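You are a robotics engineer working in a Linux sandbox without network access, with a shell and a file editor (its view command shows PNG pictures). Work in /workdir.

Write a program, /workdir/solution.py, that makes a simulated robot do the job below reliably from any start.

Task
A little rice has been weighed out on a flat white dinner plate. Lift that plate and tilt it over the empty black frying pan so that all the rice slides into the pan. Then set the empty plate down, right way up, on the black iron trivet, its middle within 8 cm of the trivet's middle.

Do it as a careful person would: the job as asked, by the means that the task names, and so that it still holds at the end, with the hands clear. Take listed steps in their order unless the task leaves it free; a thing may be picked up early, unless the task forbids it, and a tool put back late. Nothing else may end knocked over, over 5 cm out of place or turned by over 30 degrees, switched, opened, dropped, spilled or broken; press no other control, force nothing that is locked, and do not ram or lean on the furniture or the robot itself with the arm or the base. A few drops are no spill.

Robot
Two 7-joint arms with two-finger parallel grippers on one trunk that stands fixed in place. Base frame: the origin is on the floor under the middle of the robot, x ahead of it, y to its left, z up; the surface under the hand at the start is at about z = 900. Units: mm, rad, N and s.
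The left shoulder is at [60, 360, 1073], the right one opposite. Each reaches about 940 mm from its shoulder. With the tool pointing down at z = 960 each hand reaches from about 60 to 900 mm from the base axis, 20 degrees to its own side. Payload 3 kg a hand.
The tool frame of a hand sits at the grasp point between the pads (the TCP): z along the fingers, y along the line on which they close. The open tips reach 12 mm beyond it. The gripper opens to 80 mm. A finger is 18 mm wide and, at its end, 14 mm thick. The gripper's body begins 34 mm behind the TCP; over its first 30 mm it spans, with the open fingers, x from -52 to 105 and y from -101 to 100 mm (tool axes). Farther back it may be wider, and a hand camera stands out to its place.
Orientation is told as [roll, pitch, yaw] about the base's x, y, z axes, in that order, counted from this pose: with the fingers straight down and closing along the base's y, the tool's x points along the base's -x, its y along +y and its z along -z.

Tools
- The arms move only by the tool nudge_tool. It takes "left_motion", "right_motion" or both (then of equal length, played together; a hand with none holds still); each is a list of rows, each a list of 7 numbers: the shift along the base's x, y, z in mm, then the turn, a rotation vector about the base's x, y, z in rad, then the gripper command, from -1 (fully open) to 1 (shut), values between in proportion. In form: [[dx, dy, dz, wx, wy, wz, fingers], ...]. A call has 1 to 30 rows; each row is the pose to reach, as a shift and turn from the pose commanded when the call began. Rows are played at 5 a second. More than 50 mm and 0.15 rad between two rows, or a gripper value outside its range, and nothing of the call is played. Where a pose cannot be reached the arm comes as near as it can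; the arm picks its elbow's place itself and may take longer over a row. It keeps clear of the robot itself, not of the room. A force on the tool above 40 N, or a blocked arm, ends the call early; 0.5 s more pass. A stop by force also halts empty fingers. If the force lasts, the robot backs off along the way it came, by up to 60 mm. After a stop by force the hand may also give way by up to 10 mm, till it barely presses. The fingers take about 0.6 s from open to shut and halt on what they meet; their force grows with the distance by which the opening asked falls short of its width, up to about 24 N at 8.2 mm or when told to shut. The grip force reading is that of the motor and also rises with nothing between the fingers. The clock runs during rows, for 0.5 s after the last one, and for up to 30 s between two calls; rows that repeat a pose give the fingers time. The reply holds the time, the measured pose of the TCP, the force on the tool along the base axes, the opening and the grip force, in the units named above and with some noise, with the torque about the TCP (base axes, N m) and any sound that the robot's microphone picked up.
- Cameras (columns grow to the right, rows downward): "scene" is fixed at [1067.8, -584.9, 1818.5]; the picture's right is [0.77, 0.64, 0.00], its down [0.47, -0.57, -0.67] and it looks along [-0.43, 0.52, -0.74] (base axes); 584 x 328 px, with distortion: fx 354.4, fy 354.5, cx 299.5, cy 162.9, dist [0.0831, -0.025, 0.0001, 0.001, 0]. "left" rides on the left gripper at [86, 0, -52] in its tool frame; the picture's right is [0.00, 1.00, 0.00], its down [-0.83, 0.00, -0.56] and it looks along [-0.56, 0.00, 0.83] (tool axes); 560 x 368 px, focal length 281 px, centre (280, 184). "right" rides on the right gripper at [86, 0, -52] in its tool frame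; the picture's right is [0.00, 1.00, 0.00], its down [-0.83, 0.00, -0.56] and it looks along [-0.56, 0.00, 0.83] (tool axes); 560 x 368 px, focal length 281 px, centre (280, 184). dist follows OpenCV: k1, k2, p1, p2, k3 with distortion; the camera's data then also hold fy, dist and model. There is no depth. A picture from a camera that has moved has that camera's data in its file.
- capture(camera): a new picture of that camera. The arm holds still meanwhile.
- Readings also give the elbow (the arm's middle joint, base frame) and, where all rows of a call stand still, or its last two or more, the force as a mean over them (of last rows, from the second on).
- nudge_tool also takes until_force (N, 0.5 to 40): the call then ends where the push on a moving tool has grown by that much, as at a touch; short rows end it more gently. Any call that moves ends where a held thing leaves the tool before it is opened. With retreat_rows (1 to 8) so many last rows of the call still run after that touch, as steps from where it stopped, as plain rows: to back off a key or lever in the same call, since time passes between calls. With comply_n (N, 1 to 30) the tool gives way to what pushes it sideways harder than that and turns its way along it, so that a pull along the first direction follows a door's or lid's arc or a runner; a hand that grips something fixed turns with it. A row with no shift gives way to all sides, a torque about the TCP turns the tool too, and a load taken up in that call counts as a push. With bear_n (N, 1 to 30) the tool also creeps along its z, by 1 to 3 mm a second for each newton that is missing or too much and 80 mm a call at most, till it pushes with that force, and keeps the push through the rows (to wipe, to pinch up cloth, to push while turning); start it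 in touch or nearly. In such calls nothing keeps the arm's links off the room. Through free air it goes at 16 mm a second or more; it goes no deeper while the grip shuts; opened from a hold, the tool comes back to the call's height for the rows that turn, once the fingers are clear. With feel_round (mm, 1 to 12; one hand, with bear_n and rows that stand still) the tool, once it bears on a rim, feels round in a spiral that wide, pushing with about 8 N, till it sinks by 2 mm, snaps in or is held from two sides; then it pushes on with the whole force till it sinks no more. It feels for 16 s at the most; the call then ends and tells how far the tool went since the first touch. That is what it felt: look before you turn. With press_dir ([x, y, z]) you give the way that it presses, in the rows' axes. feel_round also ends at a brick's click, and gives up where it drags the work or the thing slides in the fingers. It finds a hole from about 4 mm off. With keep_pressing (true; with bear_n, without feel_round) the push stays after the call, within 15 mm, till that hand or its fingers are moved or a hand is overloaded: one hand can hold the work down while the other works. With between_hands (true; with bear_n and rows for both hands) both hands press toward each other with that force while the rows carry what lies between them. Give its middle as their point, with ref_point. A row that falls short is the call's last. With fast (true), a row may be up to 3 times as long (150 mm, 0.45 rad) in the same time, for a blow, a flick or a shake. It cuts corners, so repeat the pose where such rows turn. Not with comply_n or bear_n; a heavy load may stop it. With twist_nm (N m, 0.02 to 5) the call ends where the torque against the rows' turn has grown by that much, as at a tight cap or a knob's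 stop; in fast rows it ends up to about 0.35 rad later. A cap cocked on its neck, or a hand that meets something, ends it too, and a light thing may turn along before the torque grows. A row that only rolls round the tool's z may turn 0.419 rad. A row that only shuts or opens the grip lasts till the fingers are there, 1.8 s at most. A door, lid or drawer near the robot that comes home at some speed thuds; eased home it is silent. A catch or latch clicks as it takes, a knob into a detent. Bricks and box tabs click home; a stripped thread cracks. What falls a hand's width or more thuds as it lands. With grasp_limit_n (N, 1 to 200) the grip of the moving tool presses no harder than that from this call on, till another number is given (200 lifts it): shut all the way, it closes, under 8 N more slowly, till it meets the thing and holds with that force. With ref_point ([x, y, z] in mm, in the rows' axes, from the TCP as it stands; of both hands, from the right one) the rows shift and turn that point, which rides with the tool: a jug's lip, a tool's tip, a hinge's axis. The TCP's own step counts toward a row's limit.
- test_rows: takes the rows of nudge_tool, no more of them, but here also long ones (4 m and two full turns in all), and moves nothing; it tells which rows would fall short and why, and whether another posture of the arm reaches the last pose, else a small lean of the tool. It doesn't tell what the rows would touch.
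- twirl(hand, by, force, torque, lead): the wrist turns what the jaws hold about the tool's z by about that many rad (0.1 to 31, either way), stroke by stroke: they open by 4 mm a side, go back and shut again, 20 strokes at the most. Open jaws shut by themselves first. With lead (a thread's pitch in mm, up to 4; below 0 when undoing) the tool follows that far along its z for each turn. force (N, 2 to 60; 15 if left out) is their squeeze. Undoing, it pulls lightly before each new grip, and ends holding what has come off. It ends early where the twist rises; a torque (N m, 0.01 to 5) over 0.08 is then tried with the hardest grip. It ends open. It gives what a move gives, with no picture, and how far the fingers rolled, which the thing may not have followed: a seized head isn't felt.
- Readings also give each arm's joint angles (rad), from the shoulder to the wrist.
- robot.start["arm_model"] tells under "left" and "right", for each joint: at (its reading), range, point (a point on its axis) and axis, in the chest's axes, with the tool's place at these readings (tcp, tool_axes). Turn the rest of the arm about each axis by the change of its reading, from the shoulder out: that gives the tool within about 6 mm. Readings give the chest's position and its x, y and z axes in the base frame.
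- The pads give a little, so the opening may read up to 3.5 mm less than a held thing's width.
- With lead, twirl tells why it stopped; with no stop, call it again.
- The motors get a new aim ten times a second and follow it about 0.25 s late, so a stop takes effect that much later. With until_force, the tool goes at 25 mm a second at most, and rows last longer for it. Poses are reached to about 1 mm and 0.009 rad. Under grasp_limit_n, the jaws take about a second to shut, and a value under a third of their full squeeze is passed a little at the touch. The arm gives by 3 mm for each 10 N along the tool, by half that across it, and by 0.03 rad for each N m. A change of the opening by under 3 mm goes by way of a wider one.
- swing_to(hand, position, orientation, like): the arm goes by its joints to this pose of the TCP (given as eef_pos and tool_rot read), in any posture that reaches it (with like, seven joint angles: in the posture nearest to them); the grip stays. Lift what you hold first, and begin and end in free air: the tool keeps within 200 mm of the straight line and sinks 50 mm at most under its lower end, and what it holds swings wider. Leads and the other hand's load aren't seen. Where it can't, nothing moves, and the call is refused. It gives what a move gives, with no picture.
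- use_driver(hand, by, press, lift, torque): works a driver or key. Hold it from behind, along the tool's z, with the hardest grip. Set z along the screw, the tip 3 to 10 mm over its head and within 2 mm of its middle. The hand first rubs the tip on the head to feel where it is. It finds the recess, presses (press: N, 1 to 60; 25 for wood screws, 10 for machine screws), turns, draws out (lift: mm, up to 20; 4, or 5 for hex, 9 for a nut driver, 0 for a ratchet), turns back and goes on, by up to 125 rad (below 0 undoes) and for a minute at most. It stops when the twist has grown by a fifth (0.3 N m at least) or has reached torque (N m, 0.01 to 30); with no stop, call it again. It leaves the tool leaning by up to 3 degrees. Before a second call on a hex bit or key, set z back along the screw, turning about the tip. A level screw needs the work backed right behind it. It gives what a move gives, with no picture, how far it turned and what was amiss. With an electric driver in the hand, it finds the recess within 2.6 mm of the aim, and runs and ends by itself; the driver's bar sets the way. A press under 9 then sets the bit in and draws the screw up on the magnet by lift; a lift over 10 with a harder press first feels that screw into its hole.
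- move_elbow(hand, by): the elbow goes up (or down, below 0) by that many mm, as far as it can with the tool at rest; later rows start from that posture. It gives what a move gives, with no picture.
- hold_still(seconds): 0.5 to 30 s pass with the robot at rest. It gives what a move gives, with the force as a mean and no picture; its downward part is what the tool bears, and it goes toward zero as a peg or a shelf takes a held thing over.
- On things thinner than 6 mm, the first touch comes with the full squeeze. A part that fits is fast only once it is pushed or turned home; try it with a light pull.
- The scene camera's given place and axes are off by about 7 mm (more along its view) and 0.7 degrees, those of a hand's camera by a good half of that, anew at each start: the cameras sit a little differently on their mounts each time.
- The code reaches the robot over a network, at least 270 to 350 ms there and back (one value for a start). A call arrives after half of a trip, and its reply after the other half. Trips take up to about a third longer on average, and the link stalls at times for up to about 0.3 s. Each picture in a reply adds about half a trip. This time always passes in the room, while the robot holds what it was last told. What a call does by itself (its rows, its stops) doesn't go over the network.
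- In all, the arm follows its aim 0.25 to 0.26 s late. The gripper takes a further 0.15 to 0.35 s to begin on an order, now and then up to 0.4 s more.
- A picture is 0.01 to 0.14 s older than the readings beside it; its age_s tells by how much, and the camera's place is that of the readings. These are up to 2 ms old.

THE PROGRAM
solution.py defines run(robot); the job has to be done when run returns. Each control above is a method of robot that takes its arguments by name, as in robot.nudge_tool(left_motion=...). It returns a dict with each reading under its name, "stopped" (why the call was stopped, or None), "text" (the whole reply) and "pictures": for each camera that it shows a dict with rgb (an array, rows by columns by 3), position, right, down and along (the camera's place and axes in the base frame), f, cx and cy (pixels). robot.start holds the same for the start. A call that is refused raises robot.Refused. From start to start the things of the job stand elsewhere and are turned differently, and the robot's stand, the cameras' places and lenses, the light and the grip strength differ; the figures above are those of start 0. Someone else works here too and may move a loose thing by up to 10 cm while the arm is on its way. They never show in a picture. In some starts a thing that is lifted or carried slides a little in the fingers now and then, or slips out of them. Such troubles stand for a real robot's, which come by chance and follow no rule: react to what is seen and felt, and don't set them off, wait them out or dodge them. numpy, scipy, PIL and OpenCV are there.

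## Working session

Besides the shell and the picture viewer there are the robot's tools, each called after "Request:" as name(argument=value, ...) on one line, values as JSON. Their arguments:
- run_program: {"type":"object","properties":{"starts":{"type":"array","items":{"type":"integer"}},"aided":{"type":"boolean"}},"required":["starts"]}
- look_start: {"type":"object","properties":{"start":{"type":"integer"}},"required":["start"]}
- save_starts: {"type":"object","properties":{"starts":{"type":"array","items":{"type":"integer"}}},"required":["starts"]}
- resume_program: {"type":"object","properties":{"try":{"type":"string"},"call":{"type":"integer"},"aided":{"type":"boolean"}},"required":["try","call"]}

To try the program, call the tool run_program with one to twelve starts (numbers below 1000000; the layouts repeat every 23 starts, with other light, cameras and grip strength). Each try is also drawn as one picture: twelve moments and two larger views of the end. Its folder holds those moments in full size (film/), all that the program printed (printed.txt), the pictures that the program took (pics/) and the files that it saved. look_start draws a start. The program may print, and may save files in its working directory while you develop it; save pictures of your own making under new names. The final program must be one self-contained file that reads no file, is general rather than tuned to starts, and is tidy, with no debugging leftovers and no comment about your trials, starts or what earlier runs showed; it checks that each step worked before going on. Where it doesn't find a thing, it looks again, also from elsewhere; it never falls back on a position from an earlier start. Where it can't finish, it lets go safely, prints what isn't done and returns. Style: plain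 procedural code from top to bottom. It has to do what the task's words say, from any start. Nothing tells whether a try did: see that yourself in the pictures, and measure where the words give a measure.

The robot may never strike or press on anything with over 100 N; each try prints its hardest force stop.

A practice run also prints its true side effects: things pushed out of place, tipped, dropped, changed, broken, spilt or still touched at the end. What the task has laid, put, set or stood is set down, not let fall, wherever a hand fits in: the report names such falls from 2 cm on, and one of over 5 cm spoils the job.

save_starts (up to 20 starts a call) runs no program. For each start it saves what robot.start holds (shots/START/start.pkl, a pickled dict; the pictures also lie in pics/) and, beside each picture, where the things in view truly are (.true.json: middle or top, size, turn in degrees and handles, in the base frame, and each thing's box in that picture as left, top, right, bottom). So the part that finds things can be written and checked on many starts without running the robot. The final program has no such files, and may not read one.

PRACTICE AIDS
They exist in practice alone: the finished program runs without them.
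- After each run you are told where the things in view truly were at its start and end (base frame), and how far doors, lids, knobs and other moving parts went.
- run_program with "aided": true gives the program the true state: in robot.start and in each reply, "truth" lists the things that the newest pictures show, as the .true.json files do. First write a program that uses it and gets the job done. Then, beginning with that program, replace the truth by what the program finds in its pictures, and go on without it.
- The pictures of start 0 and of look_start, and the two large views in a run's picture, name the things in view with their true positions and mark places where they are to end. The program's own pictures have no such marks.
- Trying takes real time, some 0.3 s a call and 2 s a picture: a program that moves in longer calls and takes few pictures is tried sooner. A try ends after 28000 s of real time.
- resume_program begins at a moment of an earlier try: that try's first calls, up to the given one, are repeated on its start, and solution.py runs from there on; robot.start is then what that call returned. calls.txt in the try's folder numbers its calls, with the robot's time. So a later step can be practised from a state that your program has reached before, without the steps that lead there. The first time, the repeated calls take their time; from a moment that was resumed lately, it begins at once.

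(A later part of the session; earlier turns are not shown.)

View /workdir/runs/032_start129/film.png

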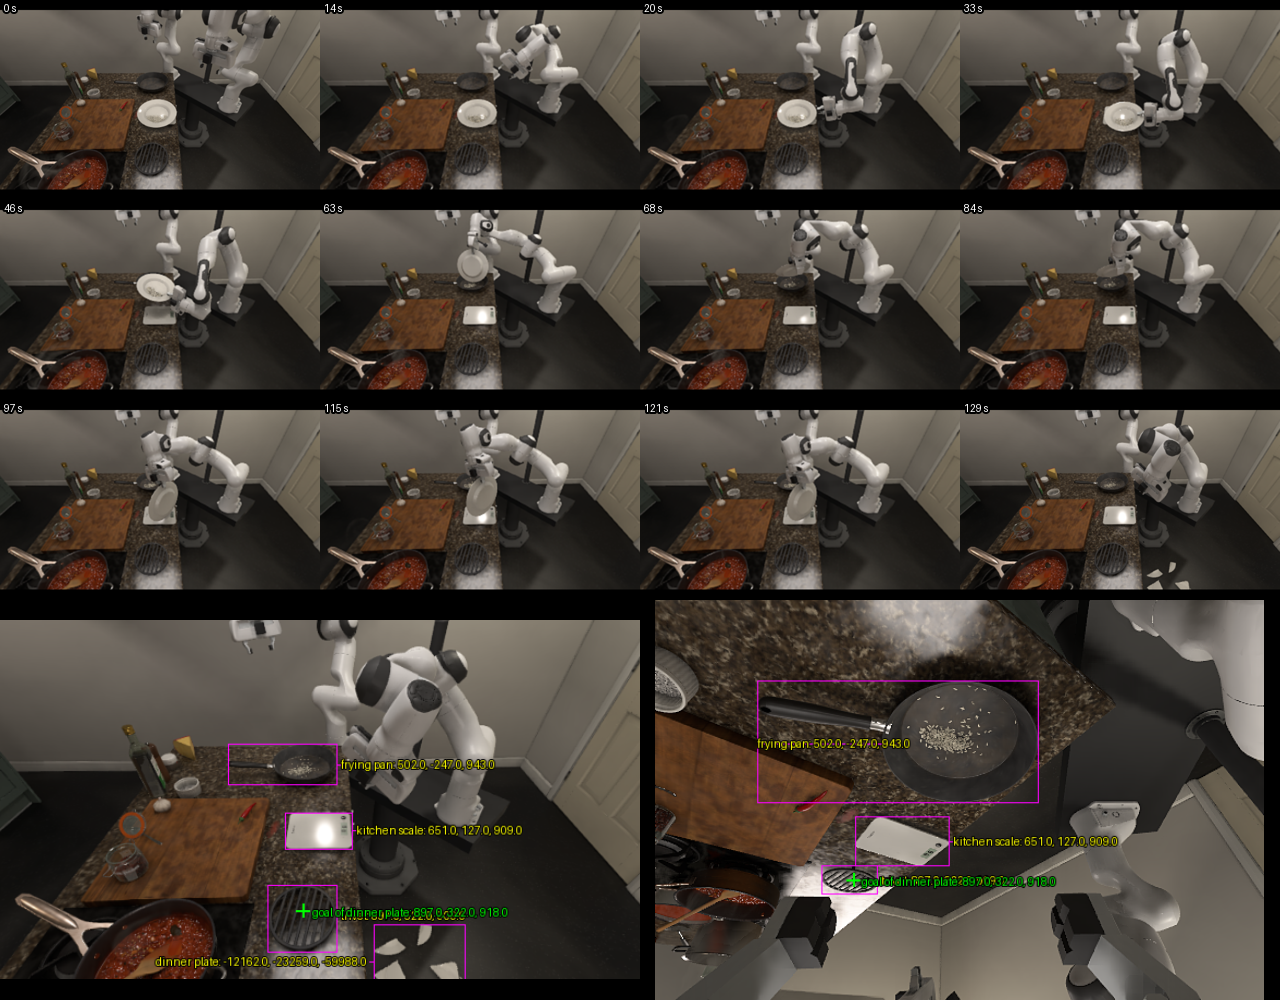

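```bash
cd /workdir && wc -l main.py && sed -n 1,420p main.py
```

```text
802 main.py
"""Pour the rice from the plate into the frying pan, then set the plate on the trivet.

One hand takes the plate by its rim, reaching in level from beyond the counter's front edge.
The camera of the other hand watches. Lengths are in mm, azimuths in rad, pitch and tilt in degrees.
Places on the counter are kept with z = 0.
"""
from types import SimpleNamespace

import cv2
import numpy as np
from scipy.ndimage import median_filter
from scipy.optimize import least_squares
from scipy.spatial.transform import Rotation

UP = np.array([0.0, 0.0, 1.0])
COUNTER = 900.0
STAND_TOP = COUNTER + 18.0  # top of the scale and of the trivet
PLATE_RADIUS, RIM_TOP = 135.5, STAND_TOP + 24.5
PAN_RADIUS, PAN_TOP, FLOOR_RADIUS, PAN_FLOOR = 141.0, COUNTER + 50.0, 113.0, COUNTER + 4.0
BAR_PITCH = 20.3
CELL = 3.0  # of the maps of the counter
EDGE_BLUR = 5.0  # the stone's colour bleeds this far past its edge
EDGE_SEARCH = np.radians(np.arange(-85, 85.1, 0.5))

SHOULDERS = {"left": np.array([60.0, 360.0, 0.0]), "right": np.array([60.0, -360.0, 0.0])}
LEVEL_POSTURES = {"left": [0.08, 0.18, 0.07, 2.51, 2.38, 1.0, -1.27], "right": [1.2, 0.3, 0.0, 2.1, -1.87, 1.38, 0.8]}
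WATCH_POSTURES = {"left": None, "right": [-0.6, 0.2, 0.0, 1.3, 0.0, 1.4, 0.5]}
TOOL_DOWN = np.diag([-1.0, 1.0, -1.0])
CAMERA_PLACE = np.array([86.0, 0.0, -52.0])
CAMERA_AXES = np.array([[0.0, 1.0, 0.0], [-0.8272, 0.0, -0.562], [-0.562, 0.0, 0.8272]])
PALM = 34.0  # from the grasp point back to the gripper's body
FAR_LIP = 2 * PLATE_RADIUS - PALM  # from the grasp point to the far side of a plate held at full depth
SLID = 110.0  # a plate whose middle is this far beyond the grasp point has slid in the fingers
CARRY_HEIGHT = COUNTER + 141  # just enough for the gripper's body to pass over the scale
LEVEL_PITCH = -6  # makes up for the droop of the plate in the fingers
EMPTY_PITCH = 25  # the empty plate is carried sloping, so that it levers less on the fingers

# Ways to pour, best first: steepest pitch, turn from the arm's line, further turn as the plate hangs (all degrees),
# and how far the lip stays short of the pan's middle.
POURS = [(122, 62, 30, 15), (122, 62, 45, 15), (122, 55, 45, 35), (122, 55, 55, 45), (122, 48, 62, 55),
         (122, 42, 73, 62), (104, 62, 0, 25), (96, 48, 0, 55), (90, 42, 0, 60), (84, 40, 0, 65), (76, 30, 0, 65)]


class Unfinished(Exception):
    """The job cannot go on."""


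class Slipped(Unfinished):
    """The plate has left the fingers."""


def heading(azimuth):
    return np.array([np.cos(azimuth), np.sin(azimuth), 0.0])


def bearing(vector):
    return np.arctan2(vector[1], vector[0])


def unit(vector):
    return vector / np.linalg.norm(vector)


def distance(one, other):
    return np.linalg.norm((one - other)[:2])


# ---------------------------------------------------------------- seeing

def project(picture, points):
    """Pixel places of points of the base frame; NaN for those out of view."""
    ray = points - np.asarray(picture["position"])
    depth = ray @ np.asarray(picture["along"])
    depth = np.where(depth > 20, depth, np.nan)
    x, y = ray @ np.asarray(picture["right"]) / depth, ray @ np.asarray(picture["down"]) / depth
    if picture.get("dist") is not None:
        k1, k2, p1, p2, k3 = picture["dist"]
        r2 = np.where(x * x + y * y < 1.6, x * x + y * y, np.nan)
        gain = 1 + k1 * r2 + k2 * r2 ** 2 + k3 * r2 ** 3
        x, y = x * gain + 2 * p1 * x * y + p2 * (r2 + 2 * x * x), y * gain + 2 * p2 * x * y + p1 * (r2 + 2 * y * y)
    return np.stack([picture["cx"] + picture["f"] * x, picture["cy"] + picture.get("fy", picture["f"]) * y], -1)


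def sample(image, pixels):
    """Values of the image at a two-dimensional array of pixel places, and which of them lie inside it."""
    pixels = np.nan_to_num(pixels, nan=-9.0).clip(-9, 9999).astype(np.float32)
    inside = (pixels > 1).all(-1) & (pixels[..., 0] < image.shape[1] - 2) & (pixels[..., 1] < image.shape[0] - 2)
    return cv2.remap(image, pixels[..., 0], pixels[..., 1], cv2.INTER_LINEAR, borderMode=cv2.BORDER_REPLICATE), inside


def grey(picture):
    return cv2.GaussianBlur(np.asarray(picture["rgb"], np.float32).mean(2), (0, 0), 0.6) + 8


def map_grid(centre, half):
    steps = CELL * np.arange(-int(half / CELL), int(half / CELL) + 1)
    return centre + np.stack(np.meshgrid(steps, steps, [0.0], indexing="ij"), -1)[:, :, 0]


def kernel_grid(half):
    """x, y and radius of the cells of a filter kernel."""
    x, y, _ = map_grid(0.0, half).transpose(2, 0, 1)
    return x, y, np.hypot(x, y)


def top_view(picture, grid, height):
    """Log brightness of the level plane at this height, and where it is in view."""
    view, seen = sample(grey(picture), project(picture, grid + height * UP))
    return np.log(view), seen.astype(np.float32)


def blur(view, mm):
    return cv2.GaussianBlur(view, (0, 0), mm / CELL)


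def match(view, kernel):
    return cv2.filter2D(view.astype(np.float32), -1, kernel, borderType=cv2.BORDER_CONSTANT)


def disc_mean(view, radius):
    disc = kernel_grid(radius)[2] <= radius
    return match(view, disc / disc.sum())


def speckle(view):
    """Near 1 on the granite, near 0 on smooth things."""
    return np.minimum(np.abs(blur(view, 2.0) - blur(view, 6.0)) / 0.04, 1.0)


def circle_votes(view, seen, radius, softness, order):
    """How well the edges round each place run along a circle: order 1 bright inside, order 2 either way."""
    smooth = blur(view, 2.5)
    slope = cv2.Sobel(smooth, -1, 0, 1) + 1j * cv2.Sobel(smooth, -1, 1, 0)
    slope = (slope / np.hypot(np.abs(slope), softness)) ** order * seen
    x, y, r = kernel_grid(radius + 24)
    line, band = (np.exp(-0.5 * ((r - radius) / width) ** 2) for width in (3.0, 10.0))
    kernel = (line / line.sum() - band / band.sum()) * (-np.exp(1j * np.arctan2(y, x))) ** order
    return (match(slope.real, kernel.real) + match(slope.imag, kernel.imag)).clip(0)


# The three maps are scaled so that chance likenesses stay under about 1.

def plate_map(picture, grid):
    """A white disc."""
    view, seen = top_view(picture, grid, RIM_TOP)
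    white = (view > np.log(np.median(grey(picture))) + 0.35) * seen
    return circle_votes(view, seen, PLATE_RADIUS, 0.5, 1) * disc_mean(white, 125) / 0.13


def pan_map(picture, grid):
    """A smooth floor, lighter than the wall round it but not white, under a rim."""
    rim = cv2.dilate(circle_votes(*top_view(picture, grid, PAN_TOP), PAN_RADIUS, 0.12, 2), np.ones((5, 5)))
    view, seen = top_view(picture, grid, PAN_FLOOR)
    floor = circle_votes(view, seen, FLOOR_RADIUS, 0.12, 1)
    dark = view < np.log(np.percentile(grey(picture), 99)) - 0.5
    return floor * np.sqrt(rim) * disc_mean((1 - speckle(view)) * dark * seen, 95) / 0.038


def trivet_map(picture, grid):
    """Parallel bars within a ring."""
    view, seen = top_view(picture, grid, STAND_TOP)
    detail = (view - blur(view, 9.0)) * seen
    detail /= np.sqrt(blur(detail ** 2, 12.0)) + 0.02
    x, y, r = kernel_grid(96)
    score = 0.0
    for turn in np.arange(0, np.pi, np.pi / 30):
        bars = np.cos((x * np.cos(turn) + y * np.sin(turn)) * 2 * np.pi / BAR_PITCH)
        pattern = np.where(r < 76, bars, np.where(r < 95, np.cos((r - 85) * np.pi / 10), 0.0))
        score = np.maximum(score, match(detail, pattern / np.abs(pattern).sum()))
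    return score / 0.32


def find(score_map, pictures, near=None):
    """The best find in these pictures, near a given place or anywhere in reach, and its picture; else None twice."""
    centre, reach = (np.array([600.0, 0.0, 0.0]), 650) if near is None else (near, 140)
    grid = map_grid(centre, reach + 150)
    best, found = 1.25 if near is None else 1.0, (None, None)
    for picture in pictures:
        score = score_map(picture, grid) * (np.linalg.norm(grid - centre, axis=-1) < reach)
        if score.max() > best:
            best, found = score.max(), (grid[np.unravel_index(score.argmax(), score.shape)], picture)
    return found


def rim_points(centre, normal=UP):
    first = unit(np.cross(normal, [0.0, 1.0, 0.0]))
    angles = np.arange(120)[:, None] * np.pi / 60
    return centre + PLATE_RADIUS * (np.cos(angles) * first + np.sin(angles) * np.cross(normal, first))


def rim_edges(picture, image, rim, reach):
    """For each rim point: the best bright-to-dark edge within reach, its outward direction and its contrast."""
    pixels = project(picture, rim)
    outward = (np.roll(pixels, -1, 0) - np.roll(pixels, 1, 0)) @ [[0, 1], [-1, 0]]
    sense = np.sign(np.sum(outward * (pixels - project(picture, rim.mean(0))), 1))
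    outward *= (sense / np.linalg.norm(outward, axis=1))[:, None]
    steps = np.arange(-reach - 1, reach + 1.1, 0.25)
    profile, inside = sample(image, pixels[:, None] + steps[:, None] * outward[:, None])
    drop = profile[:, :-8] - profile[:, 8:]
    contrast = drop.max(1) / profile.max(1) * inside.all(1)
    return pixels + steps[4:-4][drop.argmax(1)][:, None] * outward, outward, contrast


def fit_rim(picture, rim_of, guesses):
    """Adjust the likeliest guesses at rim_of's values till its rim lies on the plate's outline; None if none does."""
    def misses(change):
        return np.nan_to_num(np.sum((project(picture, rim_of(guess + change)) - edges) * outward, 1)[good], nan=9.0)

    image, best, most = grey(picture), None, 40
    for guess in sorted(guesses, key=lambda v: -np.nansum(rim_edges(picture, image, rim_of(v), 3)[2]))[:6]:
        change = np.zeros(5)
        for reach, loss in ((8, "soft_l1"), (6, "soft_l1"), (3, "cauchy")):
            edges, outward, contrast = rim_edges(picture, image, rim_of(guess + change), reach)
            good = contrast > 0.12
            if good.sum() < 40:
                break
            fit = least_squares(misses, change, bounds=(-35, 35), loss=loss, f_scale=0.5, max_nfev=12)
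            change = fit.x
        else:
            if np.sum(np.abs(fit.fun) < 0.8) > most:
                best, most = rim_of(guess + change), np.sum(np.abs(fit.fun) < 0.8)
    return best


def lying_plate(picture, near):
    """The rim of a plate that lies about level near this place; None if the picture shows none."""
    def rim_of(values):
        return rim_points(values[:3], UP + np.radians([*values[3:], 0.0]))

    place, _ = find(plate_map, [picture], near)
    leans = [(0, 0), (8, 0), (-8, 0), (0, 8), (0, -8)]
    return None if place is None else fit_rim(picture, rim_of, [np.r_[place + RIM_TOP * UP, lean] for lean in leans])


def granite_view(picture, grid):
    """How much each place has the colour and grain of the stone round the grid's middle, and where it is in view."""
    rgb, seen = sample(np.asarray(picture["rgb"], np.float32), project(picture, grid + COUNTER * UP))
    colour = np.log(blur(rgb, 3.0) + 8)
    tint = colour[..., [0, 2]] - colour[..., [1]]
    grain = blur(speckle(colour[..., 1]), 9.0) * seen
    radius = np.linalg.norm(grid - grid.mean((0, 1)), axis=-1)
    stone = (radius > 160) & (radius < 400) & (grain > 0.5)
    offset = tint - (np.median(tint[stone], 0) if stone.any() else 1.0)
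    likeness = np.exp(-0.5 * np.sum(offset ** 2, -1) / 0.05 ** 2) * np.minimum(grain / 0.3, 1.0)
    return likeness.astype(np.float32), seen.astype(np.float32)


def counter_edge(pictures, plate, azimuths):
    """Which azimuth leads inward from the counter's front edge, and the plate's distance from it; None if not seen."""
    depths, half = np.arange(40, 300, CELL), 540
    along, across = np.meshgrid(np.arange(-480, 480, 6), depths)
    votes = np.zeros((len(azimuths), len(depths) - 4))
    for picture in pictures:
        centre, _ = find(plate_map, [picture], plate)
        if centre is None:
            continue
        granite, seen = granite_view(picture, map_grid(centre, half))
        for row, azimuth in enumerate(azimuths):
            offsets = along[..., None] * heading(azimuth + np.pi / 2) - across[..., None] * heading(azimuth)
            cells = (offsets[..., 1::-1] + half) / CELL
            value, weight = sample(granite, cells)[0], sample(seen, cells)[0]
            votes[row] += ((value[:-4] - value[4:]) * weight[:-4] * weight[4:]).mean(1).clip(0) ** 2
    row, column = np.unravel_index(votes.argmax(), votes.shape)
    return (azimuths[row], depths[column + 2] - EDGE_BLUR) if votes.max() > 0.18 ** 2 else None


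def held_plate(picture, grip):
    """The rim of the plate that is held at this pose; None if it is not made out."""
    def rim_of(values):
        axes = grip[1] @ Rotation.from_euler("xz", [-values[0], values[1]], degrees=True).as_matrix()
        return rim_points(grip[0] + axes @ values[2:], -axes[:, 1])

    return fit_rim(picture, rim_of, [np.array([droop, 0.0, 0.0, sink, depth]) for droop in range(-10, 46, 3)
                                     for sink in (-15.0, -5.0, 5.0) for depth in (104.0, 124.0)])


def facing(rim):
    """The way that the plate's face looks."""
    centre = rim.mean(0)
    return unit(np.cross(rim[0] - centre, rim[30] - centre))


def rice_on_plate(picture, rim, grip):
    """Whether dark specks lie on the lip, the part of the rim farthest from the grip; None if it is out of sight."""
    centre = rim.mean(0)
    sight = np.asarray(picture["position"]) - centre
    squareness = facing(rim) @ unit(sight)
    if squareness < 0.45:
        return None
    pixel = np.linalg.norm(sight) / picture["f"] / squareness
    spokes = np.stack([np.interp(np.arange(480) / 4, np.arange(120), part, period=120) for part in (rim - centre).T], 1)
    face = centre + np.arange(1 - 1.3 * pixel / PLATE_RADIUS, 0.8, -0.0075)[:, None, None] * spokes
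    view, seen = sample(np.log(grey(picture)), project(picture, face))
    china = median_filter(view, (1, 41), mode="wrap")
    return bool(np.any((view < china - 0.08) & seen & (spokes @ unit(centre - grip) > 0.7 * PLATE_RADIUS)))


# ---------------------------------------------------------------- moving

def measured_pose(reply, side):
    turn = Rotation.from_euler("xyz", reply[side + "_tool_rot"]).as_matrix()
    return np.array(reply[side + "_eef_pos"], float), turn @ TOOL_DOWN


def grip_width(hand):
    return hand.reply[hand.side + "_grip_width"]


def load(hand):
    return -hand.reply[hand.side + "_ft_force"][2]


def holds_plate(hand):
    """The fingers are shut, and there is something between them or they bear the plate's weight."""
    return hand.opening == 0 and (grip_width(hand) > 0.8 or load(hand) > 4.0)


def edgewise(azimuth, pitch):
    """Tool axes with the fingers along the azimuth, pitched down, one finger above the other."""
    along = heading(azimuth) * np.cos(np.radians(pitch)) - UP * np.sin(np.radians(pitch))
    right = heading(azimuth - np.pi / 2)
    return np.stack([right, np.cross(along, right), along], 1)


def azimuth_of(hand):
    """The azimuth of a hand that is held edgewise."""
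    return bearing(hand.pose[1][:, 0]) + np.pi / 2


def camera_pose(place, target, down):
    """The pose that puts a hand's camera at this place, looking at the target."""
    along = unit(target - place)
    right = unit(np.cross(down, along))
    axes = Rotation.from_matrix(np.stack([right, np.cross(along, right), along], 1) @ CAMERA_AXES).as_matrix()
    return place - axes @ CAMERA_PLACE, axes


def swing(robot, hand, pose, posture=None):
    """Go to a far pose by the joints; False if that cannot be done."""
    options = {} if posture is None else {"like": posture}
    orientation = Rotation.from_matrix(pose[1] @ TOOL_DOWN).as_euler("xyz").tolist()
    try:
        hand.reply = robot.swing_to(hand=hand.side, position=pose[0].tolist(), orientation=orientation, **options)
    except robot.Refused:
        return False
    arrived = np.linalg.norm(measured_pose(hand.reply, hand.side)[0] - pose[0]) < 10
    hand.pose = pose if arrived else measured_pose(hand.reply, hand.side)
    return arrived


def rows(hand, poses):
    place, axes = hand.pose
    motion = [[*(p - place).tolist(), *Rotation.from_matrix(a @ axes.T).as_rotvec().tolist(), 1.0 - hand.opening / 40.0]
              for p, a in poses]
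    return {hand.side + "_motion": motion}


def reachable(robot, hand, poses):
    return "every row is in reach" in robot.test_rows(**rows(hand, poses))["text"]


def play(robot, hand, poses, **options):
    """Play one row for each pose; False if the rows were refused, or the hand was stopped or fell short."""
    for first in range(0, len(poses), 30):
        batch = poses[first:first + 30]
        try:
            hand.reply = robot.nudge_tool(**rows(hand, batch), **options)
        except robot.Refused:
            return False
        if hand.reply["stopped"] or "out of reach" in hand.reply["text"]:
            hand.pose = measured_pose(hand.reply, hand.side)
            return False
        hand.pose = batch[-1]
    return True


def between(start, end, share):
    turn = Rotation.from_matrix(end[1] @ start[1].T).as_rotvec()
    return start[0] + share * (end[0] - start[0]), Rotation.from_rotvec(share * turn).as_matrix() @ start[1]


def move(robot, hand, poses, speed=150, spin=0.45, rest=0, **options):
    """Go through the poses at an even pace (mm/s, rad/s), easing in and out, and rest for some rows."""
    legs = list(zip([hand.pose] + poses, poses))
    durations = [max(np.linalg.norm(b[0] - a[0]) / speed, Rotation.from_matrix(b[1] @ a[1].T).magnitude() / spin, 1e-6)
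                 for a, b in legs]
    times = np.cumsum([0] + durations)
    pace = np.convolve(np.ones(int(np.ceil(times[-1] * 5))), np.ones(3 if speed > 40 else 1))
    path = []
    for time in np.cumsum(pace) / pace.sum() * times[-1]:
        leg = min(np.searchsorted(times, time, "right"), len(legs)) - 1
        path.append(between(*legs[leg], (time - times[leg]) / (times[leg + 1] - times[leg])))
    return play(robot, hand, path + path[-1:] * rest, **options)


def carry(robot, hand, poses, **options):
    """Move with the plate, and make sure that it is still held."""
    arrived = move(robot, hand, poses, rest=2, **options)
    if not holds_plate(hand):
        raise Slipped("the plate slipped out of the fingers")
    if not arrived:
        raise Unfinished("the hand with the plate was stopped on its way")


def set_fingers(robot, hand, opening):
    hand.opening = opening
    play(robot, hand, [hand.pose] * 3)


def shifted(pose, shift):
    return pose[0] + shift, pose[1]


def capture(robot, camera):
    return robot.capture(camera=camera)["pictures"][camera]


# ---------------------------------------------------------------- the steps

def survey(robot, hands, world):
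```

```bash
cd /workdir && sed -n 420,800p main.py; cat spy.py
```

```text
def survey(robot, hands, world):
    """Find the three things and the counter's edge, looking from further places till all are seen."""
    pictures = list(robot.start["pictures"].values())
    lookouts = [(side, np.array([x, y * sign, COUNTER + 520]), np.array([x + 120, y * sign, COUNTER]))
                for x, y in ((400, 260), (560, 400), (560, 160)) for side, sign in (("right", -1), ("left", 1))]
    while True:
        plate, pan, trivet = (find(score_map, pictures)[0] for score_map in (plate_map, pan_map, trivet_map))
        edge = None if plate is None else counter_edge(pictures, plate, bearing(plate) + EDGE_SEARCH)
        finds = {"plate": plate, "pan": pan, "trivet": trivet, "counter's edge": edge}
        missing = [name for name in finds if finds[name] is None]
        if not missing:
            world.plate, world.pan, world.trivet = plate, pan, trivet
            world.azimuth, world.inward, world.left = edge[0], heading(edge[0]), heading(edge[0] + np.pi / 2)
            return
        if not lookouts:
            raise Unfinished("the " + " and the ".join(missing) + " could not be found")
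        side, place, target = lookouts.pop(0)
        if swing(robot, hands[side], camera_pose(place, target, heading(0.0))):
            pictures.append(capture(robot, side))


def choose_hands(hands, world):
    """The hand that best reaches the plate, the pan and the trivet, and the other one."""
    def strain(side):
        shoulder = SHOULDERS[side]
        return max(distance(world.pan, shoulder) / 830, distance(world.trivet, shoulder) / 1000,
                   distance(world.plate - 330 * world.inward, shoulder) / 660)
    return [hands[side] for side in sorted(hands, key=strain)]


def post_watcher(robot, watcher, world):
    """Put the free hand where it is out of the way and sees the pan and the plate."""
    for spread in (1.0, 0.8, 0.6):
        if watcher.side == "right":
            place = world.pan + spread * 380 * heading(np.radians(-100)) + (COUNTER + 470) * UP
            pose = camera_pose(place, world.pan + (COUNTER + 150) * UP, UP)
        else:
            place = world.plate - 60 * world.inward + spread * 130 * world.left + (COUNTER + 580) * UP
            pose = camera_pose(place, (world.plate + world.pan) / 2 + (COUNTER + 30) * UP, -UP)
        if swing(robot, watcher, pose, WATCH_POSTURES[watcher.side]):
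            return
    raise Unfinished("the free hand cannot get out of the way")


def look(robot, cameras, world):
    """New pictures, with each camera's place put right as far as its error is known."""
    pictures = [dict(capture(robot, camera)) for camera in cameras]
    for camera, picture in zip(cameras, pictures):
        picture["position"] = np.asarray(picture["position"]) + world.trims.get(camera, 0.0)
    return pictures


def viewing_pose(plate, azimuth):
    """Before and above the plate, with all of it in the hand camera's picture."""
    place = plate - 190 * heading(azimuth) - 90 * heading(azimuth + np.pi / 2) + (COUNTER + 290) * UP
    return place, edgewise(azimuth, 45)


def measure_plate(robot, hand, watcher, world):
    """Find the plate's middle and the height of its near rim from close by; gives the still cameras' pictures."""
    for _ in range(4):
        hand.opening = 80
        move(robot, hand, [viewing_pose(world.plate, world.azimuth)])
        *pictures, close = look(robot, [watcher.side, "scene", hand.side], world)
        rim = lying_plate(close, world.plate)
        if rim is None:
            plate, _ = find(plate_map, pictures + [close])
            world.plate = world.plate - 40 * world.left if plate is None else plate
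            continue
        world.plate, world.rim_top = rim.mean(0) * [1, 1, 0], rim[np.argmin(rim @ world.inward), 2]
        if hand.side not in world.trims and world.rim_top > RIM_TOP - 11:
            world.trims[hand.side], world.rim_top = (RIM_TOP - world.rim_top) * UP, RIM_TOP
        if world.edge is None:
            azimuths = [world.azimuth]
            edge = counter_edge([close], world.plate, azimuths) or counter_edge(pictures, world.plate, azimuths)
            if edge is None:
                continue
            world.edge = world.plate @ world.inward - edge[1]
        if world.plate @ world.inward - world.edge > 165 or facing(rim)[2] < np.cos(np.radians(16)):
            raise Unfinished("the plate lies where the fingers cannot get under its rim")
        return pictures
    raise Unfinished("the plate is not seen lying near the counter's edge")


def approach_plate(robot, hand, watcher, world):
    """Bring the open fingers before the plate's rim; False if the plate has been moved meanwhile."""
    before = [find(plate_map, [picture], world.plate)[0] for picture in measure_plate(robot, hand, watcher, world)]
    hand.opening = 16
    axes = edgewise(world.azimuth, 12)
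    before_rim = world.plate - 115 * world.inward + (world.rim_top + 0.5) * UP - 45 * axes[:, 2], axes
    if not move(robot, hand, [shifted(before_rim, 70 * UP - 15 * world.inward), before_rim]):
        return False
    after = [find(plate_map, [picture], world.plate)[0] for picture in look(robot, [watcher.side, "scene"], world)]
    if any(a is not None and b is not None and distance(a, b) > 9 for a, b in zip(before, after)):
        return False
    if after[1] is not None:
        world.trims.setdefault("scene", world.plate - after[1])
    return True


def draw_plate_out(robot, hand, world):
    """Pinch the rim and draw the plate out over the scale's front, so that a finger fits deep under it."""
    at_rim = shifted(hand.pose, 45 * hand.pose[1][:, 2])
    move(robot, hand, [at_rim], speed=25, until_force=6)
    if distance(hand.pose[0], at_rim[0]) > 7:
        return False
    set_fingers(robot, hand, 0)
    if not 0.8 < grip_width(hand) < 8:
        return False
    # The plate's foot is steered to the left, past the scale's button.
    aside = 0.5 if world.rim_top > RIM_TOP - 11 else 0.0
    pull = max(0.0, world.plate @ world.inward - world.edge - 81) * (aside * world.left - world.inward)
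    pinch = hand.pose
    move(robot, hand, [shifted(pinch, pull)], speed=40)
    world.plate = world.plate + (hand.pose[0] - pinch[0]) * [1, 1, 0]
    return grip_width(hand) > 0.8


def grip_deep(robot, hand, world):
    """Slide the fingers in till the rim meets the palm, and shut them on the plate's thick part."""
    set_fingers(robot, hand, 18)
    place = world.plate - (PLATE_RADIUS - PALM - 6) * world.inward + (world.rim_top - 9.3) * UP
    deep = place, edgewise(world.azimuth, 3)
    if not move(robot, hand, [shifted(deep, 2 * UP - 17 * world.inward)], speed=25, spin=0.3, until_force=8):
        return False
    move(robot, hand, [deep], speed=15, until_force=6)
    set_fingers(robot, hand, 0)
    return grip_width(hand) > 4.0


def settle(robot, hand, lowest):
    """Lower the plate by feel toward this pose; False if the hand still bears it then."""
    for _ in range(3):
        move(robot, hand, [lowest], speed=10, until_force=5)
        play(robot, hand, [hand.pose] * 3)
        if load(hand) < 3.5:
            break
    return load(hand) < 4.5


def put_back(robot, hand, world):
    """Lower the plate where it was lifted from, which is clear of the scale's button; False if it does not stand."""
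    def over_grip(height, pitch):
        return world.grip + height * UP, edgewise(world.azimuth, pitch)

    way_back = [shifted(hand.pose, 40 * UP), over_grip(150, LEVEL_PITCH), over_grip(90, LEVEL_PITCH)]
    if distance(hand.pose[0], world.grip) < 20 or move(robot, hand, way_back, speed=130):
        move(robot, hand, [over_grip(40, -3), over_grip(12, 3)], speed=25, until_force=9)
    return hand.pose[0][2] < world.grip[2] + 25 and settle(robot, hand, over_grip(-8, 7))


def check_level(robot, hand, watcher, world, least_width=0.8):
    """Make sure that the full plate has not sagged in the fingers, else put it back; gives the picture taken."""
    picture = look(robot, [watcher.side], world)[0]
    rim = held_plate(picture, hand.pose)
    if load(hand) < 5.0:
        play(robot, hand, [hand.pose] * 4)
    sagged = rim is not None and facing(rim) @ heading(azimuth_of(hand)) > np.sin(np.radians(21))
    if sagged or load(hand) < 4.3 or grip_width(hand) < least_width:
        if holds_plate(hand) and not put_back(robot, hand, world) and holds_plate(hand):
            raise Unfinished("the plate slides in the fingers and cannot be set down")
        raise Slipped("the plate slid in the fingers")
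    return picture


def take_plate(robot, hand, watcher, world):
    """Get a deep grip on the plate and lift it."""
    for _ in range(4):
        if approach_plate(robot, hand, watcher, world):
            if draw_plate_out(robot, hand, world) and grip_deep(robot, hand, world):
                world.grip = hand.pose[0]
                carry(robot, hand, [(world.grip + 40 * UP, edgewise(world.azimuth, -3))], speed=45)
                lifted = world.grip * [1, 1, 0] + CARRY_HEIGHT * UP, edgewise(world.azimuth, LEVEL_PITCH)
                carry(robot, hand, [lifted], speed=80)
                pan, _ = find(pan_map, [check_level(robot, hand, watcher, world, least_width=2.2)], world.pan)
                world.pan = world.pan if pan is None else pan
                return
            world.edge -= 5
        withdraw(robot, hand)
    raise Unfinished("the fingers got no hold of the plate")


def withdraw(robot, hand):
    """Open the fingers, draw them straight back off the rim and rise."""
    set_fingers(robot, hand, 18)
    move(robot, hand, [shifted(hand.pose, 2 * UP - 50 * hand.pose[1][:, 2])], speed=40)
    rise = 100 * UP - 15 * heading(azimuth_of(hand))
    if not reachable(robot, hand, [shifted(hand.pose, rise)]):
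        move(robot, hand, [shifted(hand.pose, [0.0, 0.4 * SHOULDERS[hand.side][1], 10.0])], speed=80, until_force=10)
    move(robot, hand, [shifted(hand.pose, rise)])


def lip_pose(lip, azimuth, pitch, tilt, height):
    """The pose that has the far side of the plate over the place lip, at this height above the counter."""
    to_lip = edgewise(azimuth, tilt) @ [0.0, -6.0, FAR_LIP]
    return lip + (COUNTER + height) * UP - to_lip, edgewise(azimuth, pitch)


def plan_pour(robot, hand, pan):
    """The steepest pour in reach. The plate droops in the fingers, the more the nearer it is to level."""
    line = bearing(pan - SHOULDERS[hand.side])
    for steepest, turn, swivel, short in POURS:
        azimuth, lip = line - np.radians(turn), pan - short * heading(line - np.radians(turn) / 2)
        stages = [(LEVEL_PITCH, 10, 107), (5, 27, 105), (25, 41, 65), (45, 49, 44), (55, 51, 42), (65, 56, 40),
                  (75, 66, 42)]
        path = [lip_pose(lip, azimuth, *stage) for stage in stages]
        for pitch, share in zip(np.linspace(75, steepest, 4)[1:], (0.3, 0.8, 1.0)):
            path.append(lip_pose(lip, azimuth - share * np.radians(swivel), pitch, pitch - 13, 47))
        if reachable(robot, hand, path):
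            rising = path[-2:-4:-1] + [lip_pose(lip, azimuth, 75, 66, 60), lip_pose(lip, azimuth, 58, 52, 100)]
            return SimpleNamespace(steepest=steepest, over=path[0], tipping=path[1:4], emptying=path[4:], rising=rising)
    raise Unfinished("the pan is out of reach")


def go_over_pan(robot, hand, watcher, world):
    """Carry the plate level over the pan, following the pan if it has been moved."""
    lifted = hand.pose
    for _ in range(4):
        pour = plan_pour(robot, hand, world.pan)
        legs = int(distance(hand.pose[0], pour.over[0]) > 110) + 1
        for legs_to_go in range(legs, 0, -1):
            carry(robot, hand, [between(hand.pose, pour.over, 1 / legs_to_go)], speed=120)
            picture = check_level(robot, hand, watcher, world)
        pan, _ = find(pan_map, [picture], world.pan)
        if pan is None:
            pan, _ = find(pan_map, look(robot, [hand.side, "scene"], world), world.pan)
        if pan is None:
            carry(robot, hand, [lifted], speed=120)
            pan, _ = find(pan_map, look(robot, [watcher.side, "scene"], world))
            if pan is None:
                raise Unfinished("the pan is not seen any more")
            if distance(pan, world.pan) < 18:
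                carry(robot, hand, [pour.over], speed=120)
        if distance(pan, world.pan) < 18:
            return pour
        world.pan = pan
    raise Unfinished("the pan does not stay in its place")


def shake(robot, hand, pitch, strength):
    """Swing the hanging plate from the wrist, so that the grains on its lip fall off."""
    azimuth = azimuth_of(hand)
    ends = [(hand.pose[0] + end * 24 * heading(azimuth), edgewise(azimuth, pitch - end * 4.2))
            for end in (strength, -strength)]
    play(robot, hand, ends * 3 + [hand.pose] * 2)


def inspect_plate(robot, hand, watcher, world):
    """Whether rice is seen on the held plate, and whether it is seen to have slid in the fingers."""
    place, axes = hand.pose
    for camera in (watcher.side, "scene"):
        picture = look(robot, [camera], world)[0]
        rim = held_plate(picture, hand.pose)
        rice = None if rim is None else rice_on_plate(picture, rim, place)
        if rice is not None:
            return rice, (rim.mean(0) - place) @ axes[:, 2] > SLID
    return False, False


def pour_rice(robot, hand, watcher, world):
    """Tip the plate on past upright, shake off what clings, and look whether it is empty."""
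    pour = go_over_pan(robot, hand, watcher, world)
    carry(robot, hand, pour.tipping, spin=0.4)
    for strength in (0.65 if pour.steepest > 110 else 1.0, 1.0):
        carry(robot, hand, pour.emptying, spin=0.27)
        shake(robot, hand, pour.steepest, strength)
        carry(robot, hand, pour.rising, speed=170, spin=0.5)
        rice, slid = inspect_plate(robot, hand, watcher, world)
        if not rice:
            break
    world.poured = not rice
    if slid:
        deepen_grip(robot, hand, world)


def deepen_grip(robot, hand, world):
    """Stand the empty plate on its edge on the scale, and lower the loosened fingers till the rim meets the palm."""
    azimuth = bearing(world.plate - SHOULDERS[hand.side]) - np.radians(70)
    path = [lip_pose(world.plate, azimuth, *stage) for stage in [(58, 52, 115), (85, 74, 85), (109, 97, 66)]]
    lowest = shifted(path[-1], -58 * UP)
    if reachable(robot, hand, path + [lowest]):
        carry(robot, hand, path)
        stands = not move(robot, hand, [lowest], speed=15, until_force=5)
        if stands:
            set_fingers(robot, hand, 18)
            move(robot, hand, [lowest], speed=15, until_force=6)
            set_fingers(robot, hand, 0)
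        carry(robot, hand, path[::-1], speed=100)


def landing_path(grip, azimuth):
    """From the carry down to level: the plate's far side stays low while the hand comes down."""
    stages = [(60, 215, EMPTY_PITCH), (60, 160, EMPTY_PITCH), (20, 85, 5), (6, 38, 5), (0, 14, 7), (0, -6, 8)]
    return [(grip + ahead * heading(azimuth) + up * UP, edgewise(azimuth, pitch)) for ahead, up, pitch in stages]


def plan_landing(robot, hand, world, extra):
    """A way to lay the plate on the trivet, short of its middle where the gripper's body would meet the counter."""
    for turn in np.radians([0, 15, -15, 30, -30, 40]):
        azimuth = world.azimuth + turn
        grip = world.trivet - 108 * heading(azimuth) + (RIM_TOP - 8.5) * UP
        overlap = grip @ world.inward - PALM * np.cos(turn) + 31 * abs(np.sin(turn)) - world.edge
        short = min(np.clip(overlap + 16, 0, 48) + extra, 70)
        path = landing_path(grip - short * world.inward, azimuth)
        if overlap < 75 and reachable(robot, hand, path + [shifted(path[-1], 14 * UP - 50 * heading(azimuth))]):
            return path
    raise Unfinished("there is no way to set the plate down on the trivet")


def land_plate(robot, hand, path):
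    """Lower the plate by feel and let go once it stands; False, and up again, if it does not come to stand."""
    move(robot, hand, path[1:3], speed=90)
    move(robot, hand, path[3:5], speed=25, until_force=9)
    if hand.pose[0][2] < path[4][0][2] + 6 and settle(robot, hand, path[5]):
        withdraw(robot, hand)
        return True
    carry(robot, hand, path[2::-1], speed=80)
    return False


def set_on_trivet(robot, hand, watcher, world):
    """Carry the plate over the trivet, following the trivet if it has been moved, and set it down."""
    halfway = world.plate - 50 * world.inward + (COUNTER + 280) * UP, edgewise(world.azimuth, EMPTY_PITCH + 10)
    carry(robot, hand, [halfway], speed=170, spin=0.5)
    for _ in range(3):
        carry(robot, hand, plan_landing(robot, hand, world, 0)[:1], speed=170)
        known = world.trivet
        pictures = look(robot, [hand.side, "scene", watcher.side], world)
        places = [find(trivet_map, [picture], known)[0] for picture in pictures]
        world.trivet = np.median([known] + [place for place in places if place is not None], 0)
        if distance(world.trivet, known) < 18:
            break
    for extra in (0, 10, 20, 30):
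        if land_plate(robot, hand, plan_landing(robot, hand, world, extra)):
            return
    raise Unfinished("the plate does not come to stand on the trivet")


def plate_on_trivet(robot, hand, world):
    """Whether the plate is seen standing level over the trivet's middle."""
    hand.opening = 80
    move(robot, hand, [viewing_pose(world.trivet, azimuth_of(hand))])
    for camera in (hand.side, "scene"):
        rim = lying_plate(look(robot, [camera], world)[0], world.trivet)
        if rim is not None:
            world.plate = rim.mean(0) * [1, 1, 0]
            return distance(world.plate, world.trivet) < 75 and facing(rim)[2] > np.cos(np.radians(5))
    return False


def run(robot):
    hands = {side: SimpleNamespace(side=side, pose=measured_pose(robot.start, side), opening=80, reply=robot.start)
             for side in SHOULDERS}
    world = SimpleNamespace(edge=None, rim_top=RIM_TOP, grip=None, trims={}, poured=False)
    hand = None
    try:
        survey(robot, hands, world)
        hand, watcher = choose_hands(hands, world)
        post_watcher(robot, watcher, world)
        if not swing(robot, hand, viewing_pose(world.plate, world.azimuth), LEVEL_POSTURES[hand.side]):
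            raise Unfinished("the hand cannot get to the plate")
        for _ in range(4):
            try:
                take_plate(robot, hand, watcher, world)
                if not world.poured:
                    pour_rice(robot, hand, watcher, world)
                set_on_trivet(robot, hand, watcher, world)
            except Slipped as trouble:
                print(f"Taking the plate anew: {trouble}.")
                withdraw(robot, hand)
                continue
            if plate_on_trivet(robot, hand, world):
                print("Done." if world.poured else "Not done: some rice seems to cling to the plate still.")
                return
        raise Unfinished("the plate did not get to the trivet in four tries")
    except Unfinished as trouble:
        if hand is not None and holds_plate(hand):
            if put_back(robot, hand, world):
                withdraw(robot, hand)
            else:
                print("The plate could not be put back and is still held.")


# ======== practice harness ========
import builtins, pickle, time as _time, traceback
np.set_printoptions(precision=1, suppress=True, linewidth=200)
_LOG = open('log.txt', 'w')
_K = {}
_N = [0]
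def _log(*a): builtins.print(*a, file=_LOG, flush=True)
def _tag(p): return p.get('tag', '0')
def _truth(r):
    for t in r.get('truth', []) or []:
        c = np.array(t.get('centre', t.get('top')), float); c[2] = 0
        if t['name'] == 'frying pan': c = c - 88 * heading(np.radians(t['yaw']))
        if t['name'] in ('frying pan', 'trivet', 'kitchen scale') and t['name'] in _K and np.linalg.norm(c - _K[t['name']]) > 3:
            _log('MOVED', t['name'], c - _K[t['name']]); builtins.print('MOVED', t['name'], c - _K[t['name']])
        _K[t['name']] = c
def _rep(tag, r, h):
    p, R = measured_pose(r, h); pit = np.degrees(np.arctan2(-R[2, 2], -R[2, 1]))
    s = f"{_N[0]:3d} {tag:16s} t{r['clock']:5.1f} {p.round()} pit{pit:4.0f} Fz{r[h+'_ft_force'][2]:5.1f} T{(np.array(r[h+'_ft_torque'])@R)[0]:5.2f} w{r[h+'_grip_width']:4.1f} f{r[h+'_gripper_force']:3.0f}"
    for t in r.get('truth', []) or []:
        if t['name'] == 'dinner plate':
            d = (np.array(t['centre']) - p) @ R
            s += f" | tilt{t['tilt']:3.0f} dist{np.linalg.norm(d):6.1f} side{d[0]:3.0f}"
    extra = [l[:110] for l in r['text'].split('\n') if not l.startswith(('left_', 'right_', 'chest', 'clock')) and 'allow a turn' not in l and 'mean' not in l]
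    _log(s, *extra); _truth(r)
class _Spy:
    def __init__(s, robot): s.r = robot; s.start = robot.start; s.Refused = robot.Refused
    def _who(s): return [f.name for f in traceback.extract_stack() if f.name not in ('play', 'move', 'carry', 'set_fingers', 'swing', '_who', 'nudge_tool', 'swing_to', 'wrapped')][-1][:16]
    def nudge_tool(s, **k):
        _N[0] += 1; r = s.r.nudge_tool(**k); _rep(s._who(), r, 'left' if 'left_motion' in k else 'right'); return r
    def swing_to(s, **k):
        _N[0] += 1
        try: r = s.r.swing_to(**k)
        except s.Refused as e: _log('REFUSED', k, e); builtins.print('REFUSED', k['hand']); raise
        _rep('swing', r, k['hand']); _log('      joints', np.array(r[k['hand'] + '_joint angles'])); return r
    def test_rows(s, **k):
        _N[0] += 1; r = s.r.test_rows(**k)
        if 'every row is in reach' not in r['text']: _log('      test:', r['text'][:160].replace('\n', ' '))
        return r
    def capture(s, **k):
        _N[0] += 1; r = s.r.capture(**k); r['pictures'][k['camera']]['tag'] = f"{_N[0]:03d}_{k['camera']}"; _truth(r); return r
def _wrap(name, tell):
    f = globals()[name]
    def wrapped(*a, **k):
        out = f(*a, **k); tell(a, out); return out
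    globals()[name] = wrapped
_NAMES = {'plate_map': 'dinner plate', 'pan_map': 'frying pan', 'trivet_map': 'trivet'}
def _err(name, p): return '' if p is None or name not in _K else f'err{(p - _K[name])[:2]}'
_wrap('find', lambda a, o: _log('      find', a[0].__name__, [p.get('tag', '0') for p in a[1]], None if o[0] is None else (o[0][:2], o[1].get('tag')), _err(_NAMES[a[0].__name__], o[0])))
_wrap('lying_plate', lambda a, o: _log('      lying', None if o is None else (o.mean(0), 'tilt', round(np.degrees(np.arccos(facing(o)[2]))), _err('dinner plate', o.mean(0)))))
_wrap('counter_edge', lambda a, o: _log('      edge', o and (round(np.degrees(o[0]), 1), o[1])))
_wrap('plan_pour', lambda a, o: builtins.print('pour', o.steepest, end='; '))
_wrap('plan_landing', lambda a, o: _log('      LANDING', round(np.degrees(bearing(o[-1][1][:, 2]))), 'edge', round(a[2].edge - _K0.get('plate', np.zeros(3)) @ a[2].inward)))
_wrap('take_plate', lambda a, o: None)
def _rice(a, o):
    pickle.dump((dict(a[0]), a[1], a[2]), open(f'rice_{a[0]["tag"]}.pkl', 'wb')); _log('      RICE', o); builtins.print('rice', o, end='; ')
_wrap('rice_on_plate', _rice)
def _held(a, o):
    pickle.dump((dict(a[0]), a[1]), open(f'held_{a[0]["tag"]}.pkl', 'wb'))
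    _log('      HELD', None if o is None else (round(np.degrees(np.arcsin(facing(o) @ heading(bearing(a[1][1][:, 0]) + np.pi / 2)))), round((o.mean(0) - a[1][0]) @ a[1][1][:, 2])))
_wrap('held_plate', _held)
_wrap('put_back', lambda a, o: builtins.print('PUT BACK', o, end='; '))
_wrap('approach_plate', lambda a, o: builtins.print('approach', end='; '))
_wrap('deepen_grip', lambda a, o: builtins.print('DEEPEN', end='; '))
_K0 = {}
_run = run
def run(robot):
    _truth(robot.start); _K0['plate'] = _K.get('dinner plate', np.zeros(3))
    try: _run(_Spy(robot))
    except Exception: _log(traceback.format_exc()); raise
```

```bash
cd /workdir && sed -n 795,805p main.py; ls runs | tail -30; cat t9.py; cut -c1-170 runs/029_122*/log.txt | grep -v "find\|lying\|edge" | tail -45
```

```text
    except Unfinished as trouble:
        if hand is not None and holds_plate(hand):
            if put_back(robot, hand, world):
                withdraw(robot, hand)
            else:
                print("The plate could not be put back and is still held.")
        undone = ("" if world.poured else "pouring the rice and ") + "setting the plate on the trivet"
        print(f"Not done: {undone}, because {trouble}.")
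025_start108
025_start109
025_start110
025_start111
026_start100
026_start103
026_start109
026_start110
027_start120
027_start121
027_start122
027_start123
027_start124
027_start125
027_start126
027_start127
027_start128
027_start129
027_start130
027_start131
028_start129
029_start120
029_start122
029_start125
029_start126
029_start129
029_start135
030_start122
031_start122
032_start129
import re,sys,glob
for d in sum([sorted(glob.glob(g)) for g in sys.argv[1:]],[]):
    out=[];F=0
    for l in open(d+'/log.txt'):
        m=re.match(r' *(\d+) (\w+) +t *([\d.]+) .* pit *(-?\d+) .* w *([\d.]+) f *(\d+) \| tilt *(\d+) dist *([\d.]+)',l)
        if m and int(m[6])>10 and m[2] not in('draw_plate_out',):
            F=F or m[6]; s=f"{m[2][:2]}{m[4]}:{float(m[8]):.0f}"
            if not(out and out[-1].startswith('la') and s.startswith('la')): out.append(s)
    print(d[5:],'f',F,' '.join(out))cut: 'runs/029_122*/log.txt': No such file or directory
```

```bash
cd /workdir && cut -c1-200 runs/032_*/log.txt | tail -30; cut -c1-170 runs/027_122*/log.txt | grep -v "find\|lying\|edge" | head -90
```

```text
  2 deepen_grip      t 91.1 [ 641.  151. 1202.] pit 109 Fz -5.1 T 0.18 w 1.7 f 44 | tilt 96 dist 123.3 side -1
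  3 deepen_grip      t 94.6 [ 642.  148. 1173.] pit 109 Fz -5.8 T 0.18 w 1.8 f 44 | tilt 96 dist 123.3 side -2 stopped in row 13 (left hand): the force on the tool changed by as much as was asked; the
  4 deepen_grip      t 96.5 [ 642.  148. 1173.] pit 109 Fz  0.4 T 0.03 w17.8 f  0 | tilt 95 dist 124.7 side  1
  5 deepen_grip      t 99.5 [ 640.  150. 1151.] pit 109 Fz -0.3 T 0.02 w17.8 f  0 | tilt 99 dist 101.2 side  0 stopped in row 10 (left hand): the force on the tool changed by as much as was asked; the
  6 deepen_grip      t101.4 [ 641.  150. 1151.] pit 110 Fz  1.0 T-0.36 w 6.5 f 44 | tilt 98 dist 101.7 side  0
  7 deepen_grip      t105.8 [ 636.  322. 1199.] pit  58 Fz -6.3 T-0.43 w 4.9 f 44 | tilt 38 dist 101.5 side -0
  9 run              t109.5 [ 635.  321. 1198.] pit  25 Fz -6.3 T-0.60 w 4.1 f 44 | tilt 17 dist 106.3 side  1
 11 deepen_grip      t115.1 [ 642.  148. 1204.] pit 109 Fz -5.6 T 0.18 w 2.7 f 44 | tilt 97 dist 110.0 side  0
 12 deepen_grip      t119.5 [ 641.  148. 1160.] pit 109 Fz -5.7 T 0.12 w 3.1 f 44 | tilt 97 dist 109.9 side  0 stopped in row 17 (left hand): the force on the tool changed by as much as was asked; the
 13 deepen_grip      t121.4 [ 641.  148. 1160.] pit 109 Fz -0.4 T 0.03 w18.1 f  0 | tilt 99 dist 110.0 side  2
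 14 deepen_grip      t123.6 [ 641.  149. 1151.] pit 109 Fz  0.4 T 0.00 w18.1 f  0 | tilt 99 dist 100.8 side  3 stopped in row 6 (left hand): the force on the tool changed by as much as was asked; the 
 15 deepen_grip      t125.5 [ 641.  149. 1151.] pit 110 Fz  0.3 T-0.33 w 6.6 f 44 | tilt 97 dist 101.4 side  3
 16 deepen_grip      t129.2 [ 636.  300. 1203.] pit  67 Fz  0.4 T 0.09 w 0.0 f 34 | tilt 23 dist66806.7 side13538 heard: crash stopped in row 14 (left hand): the held thing left the tool; the commandecut: 'runs/027_122*/log.txt': No such file or directory
```

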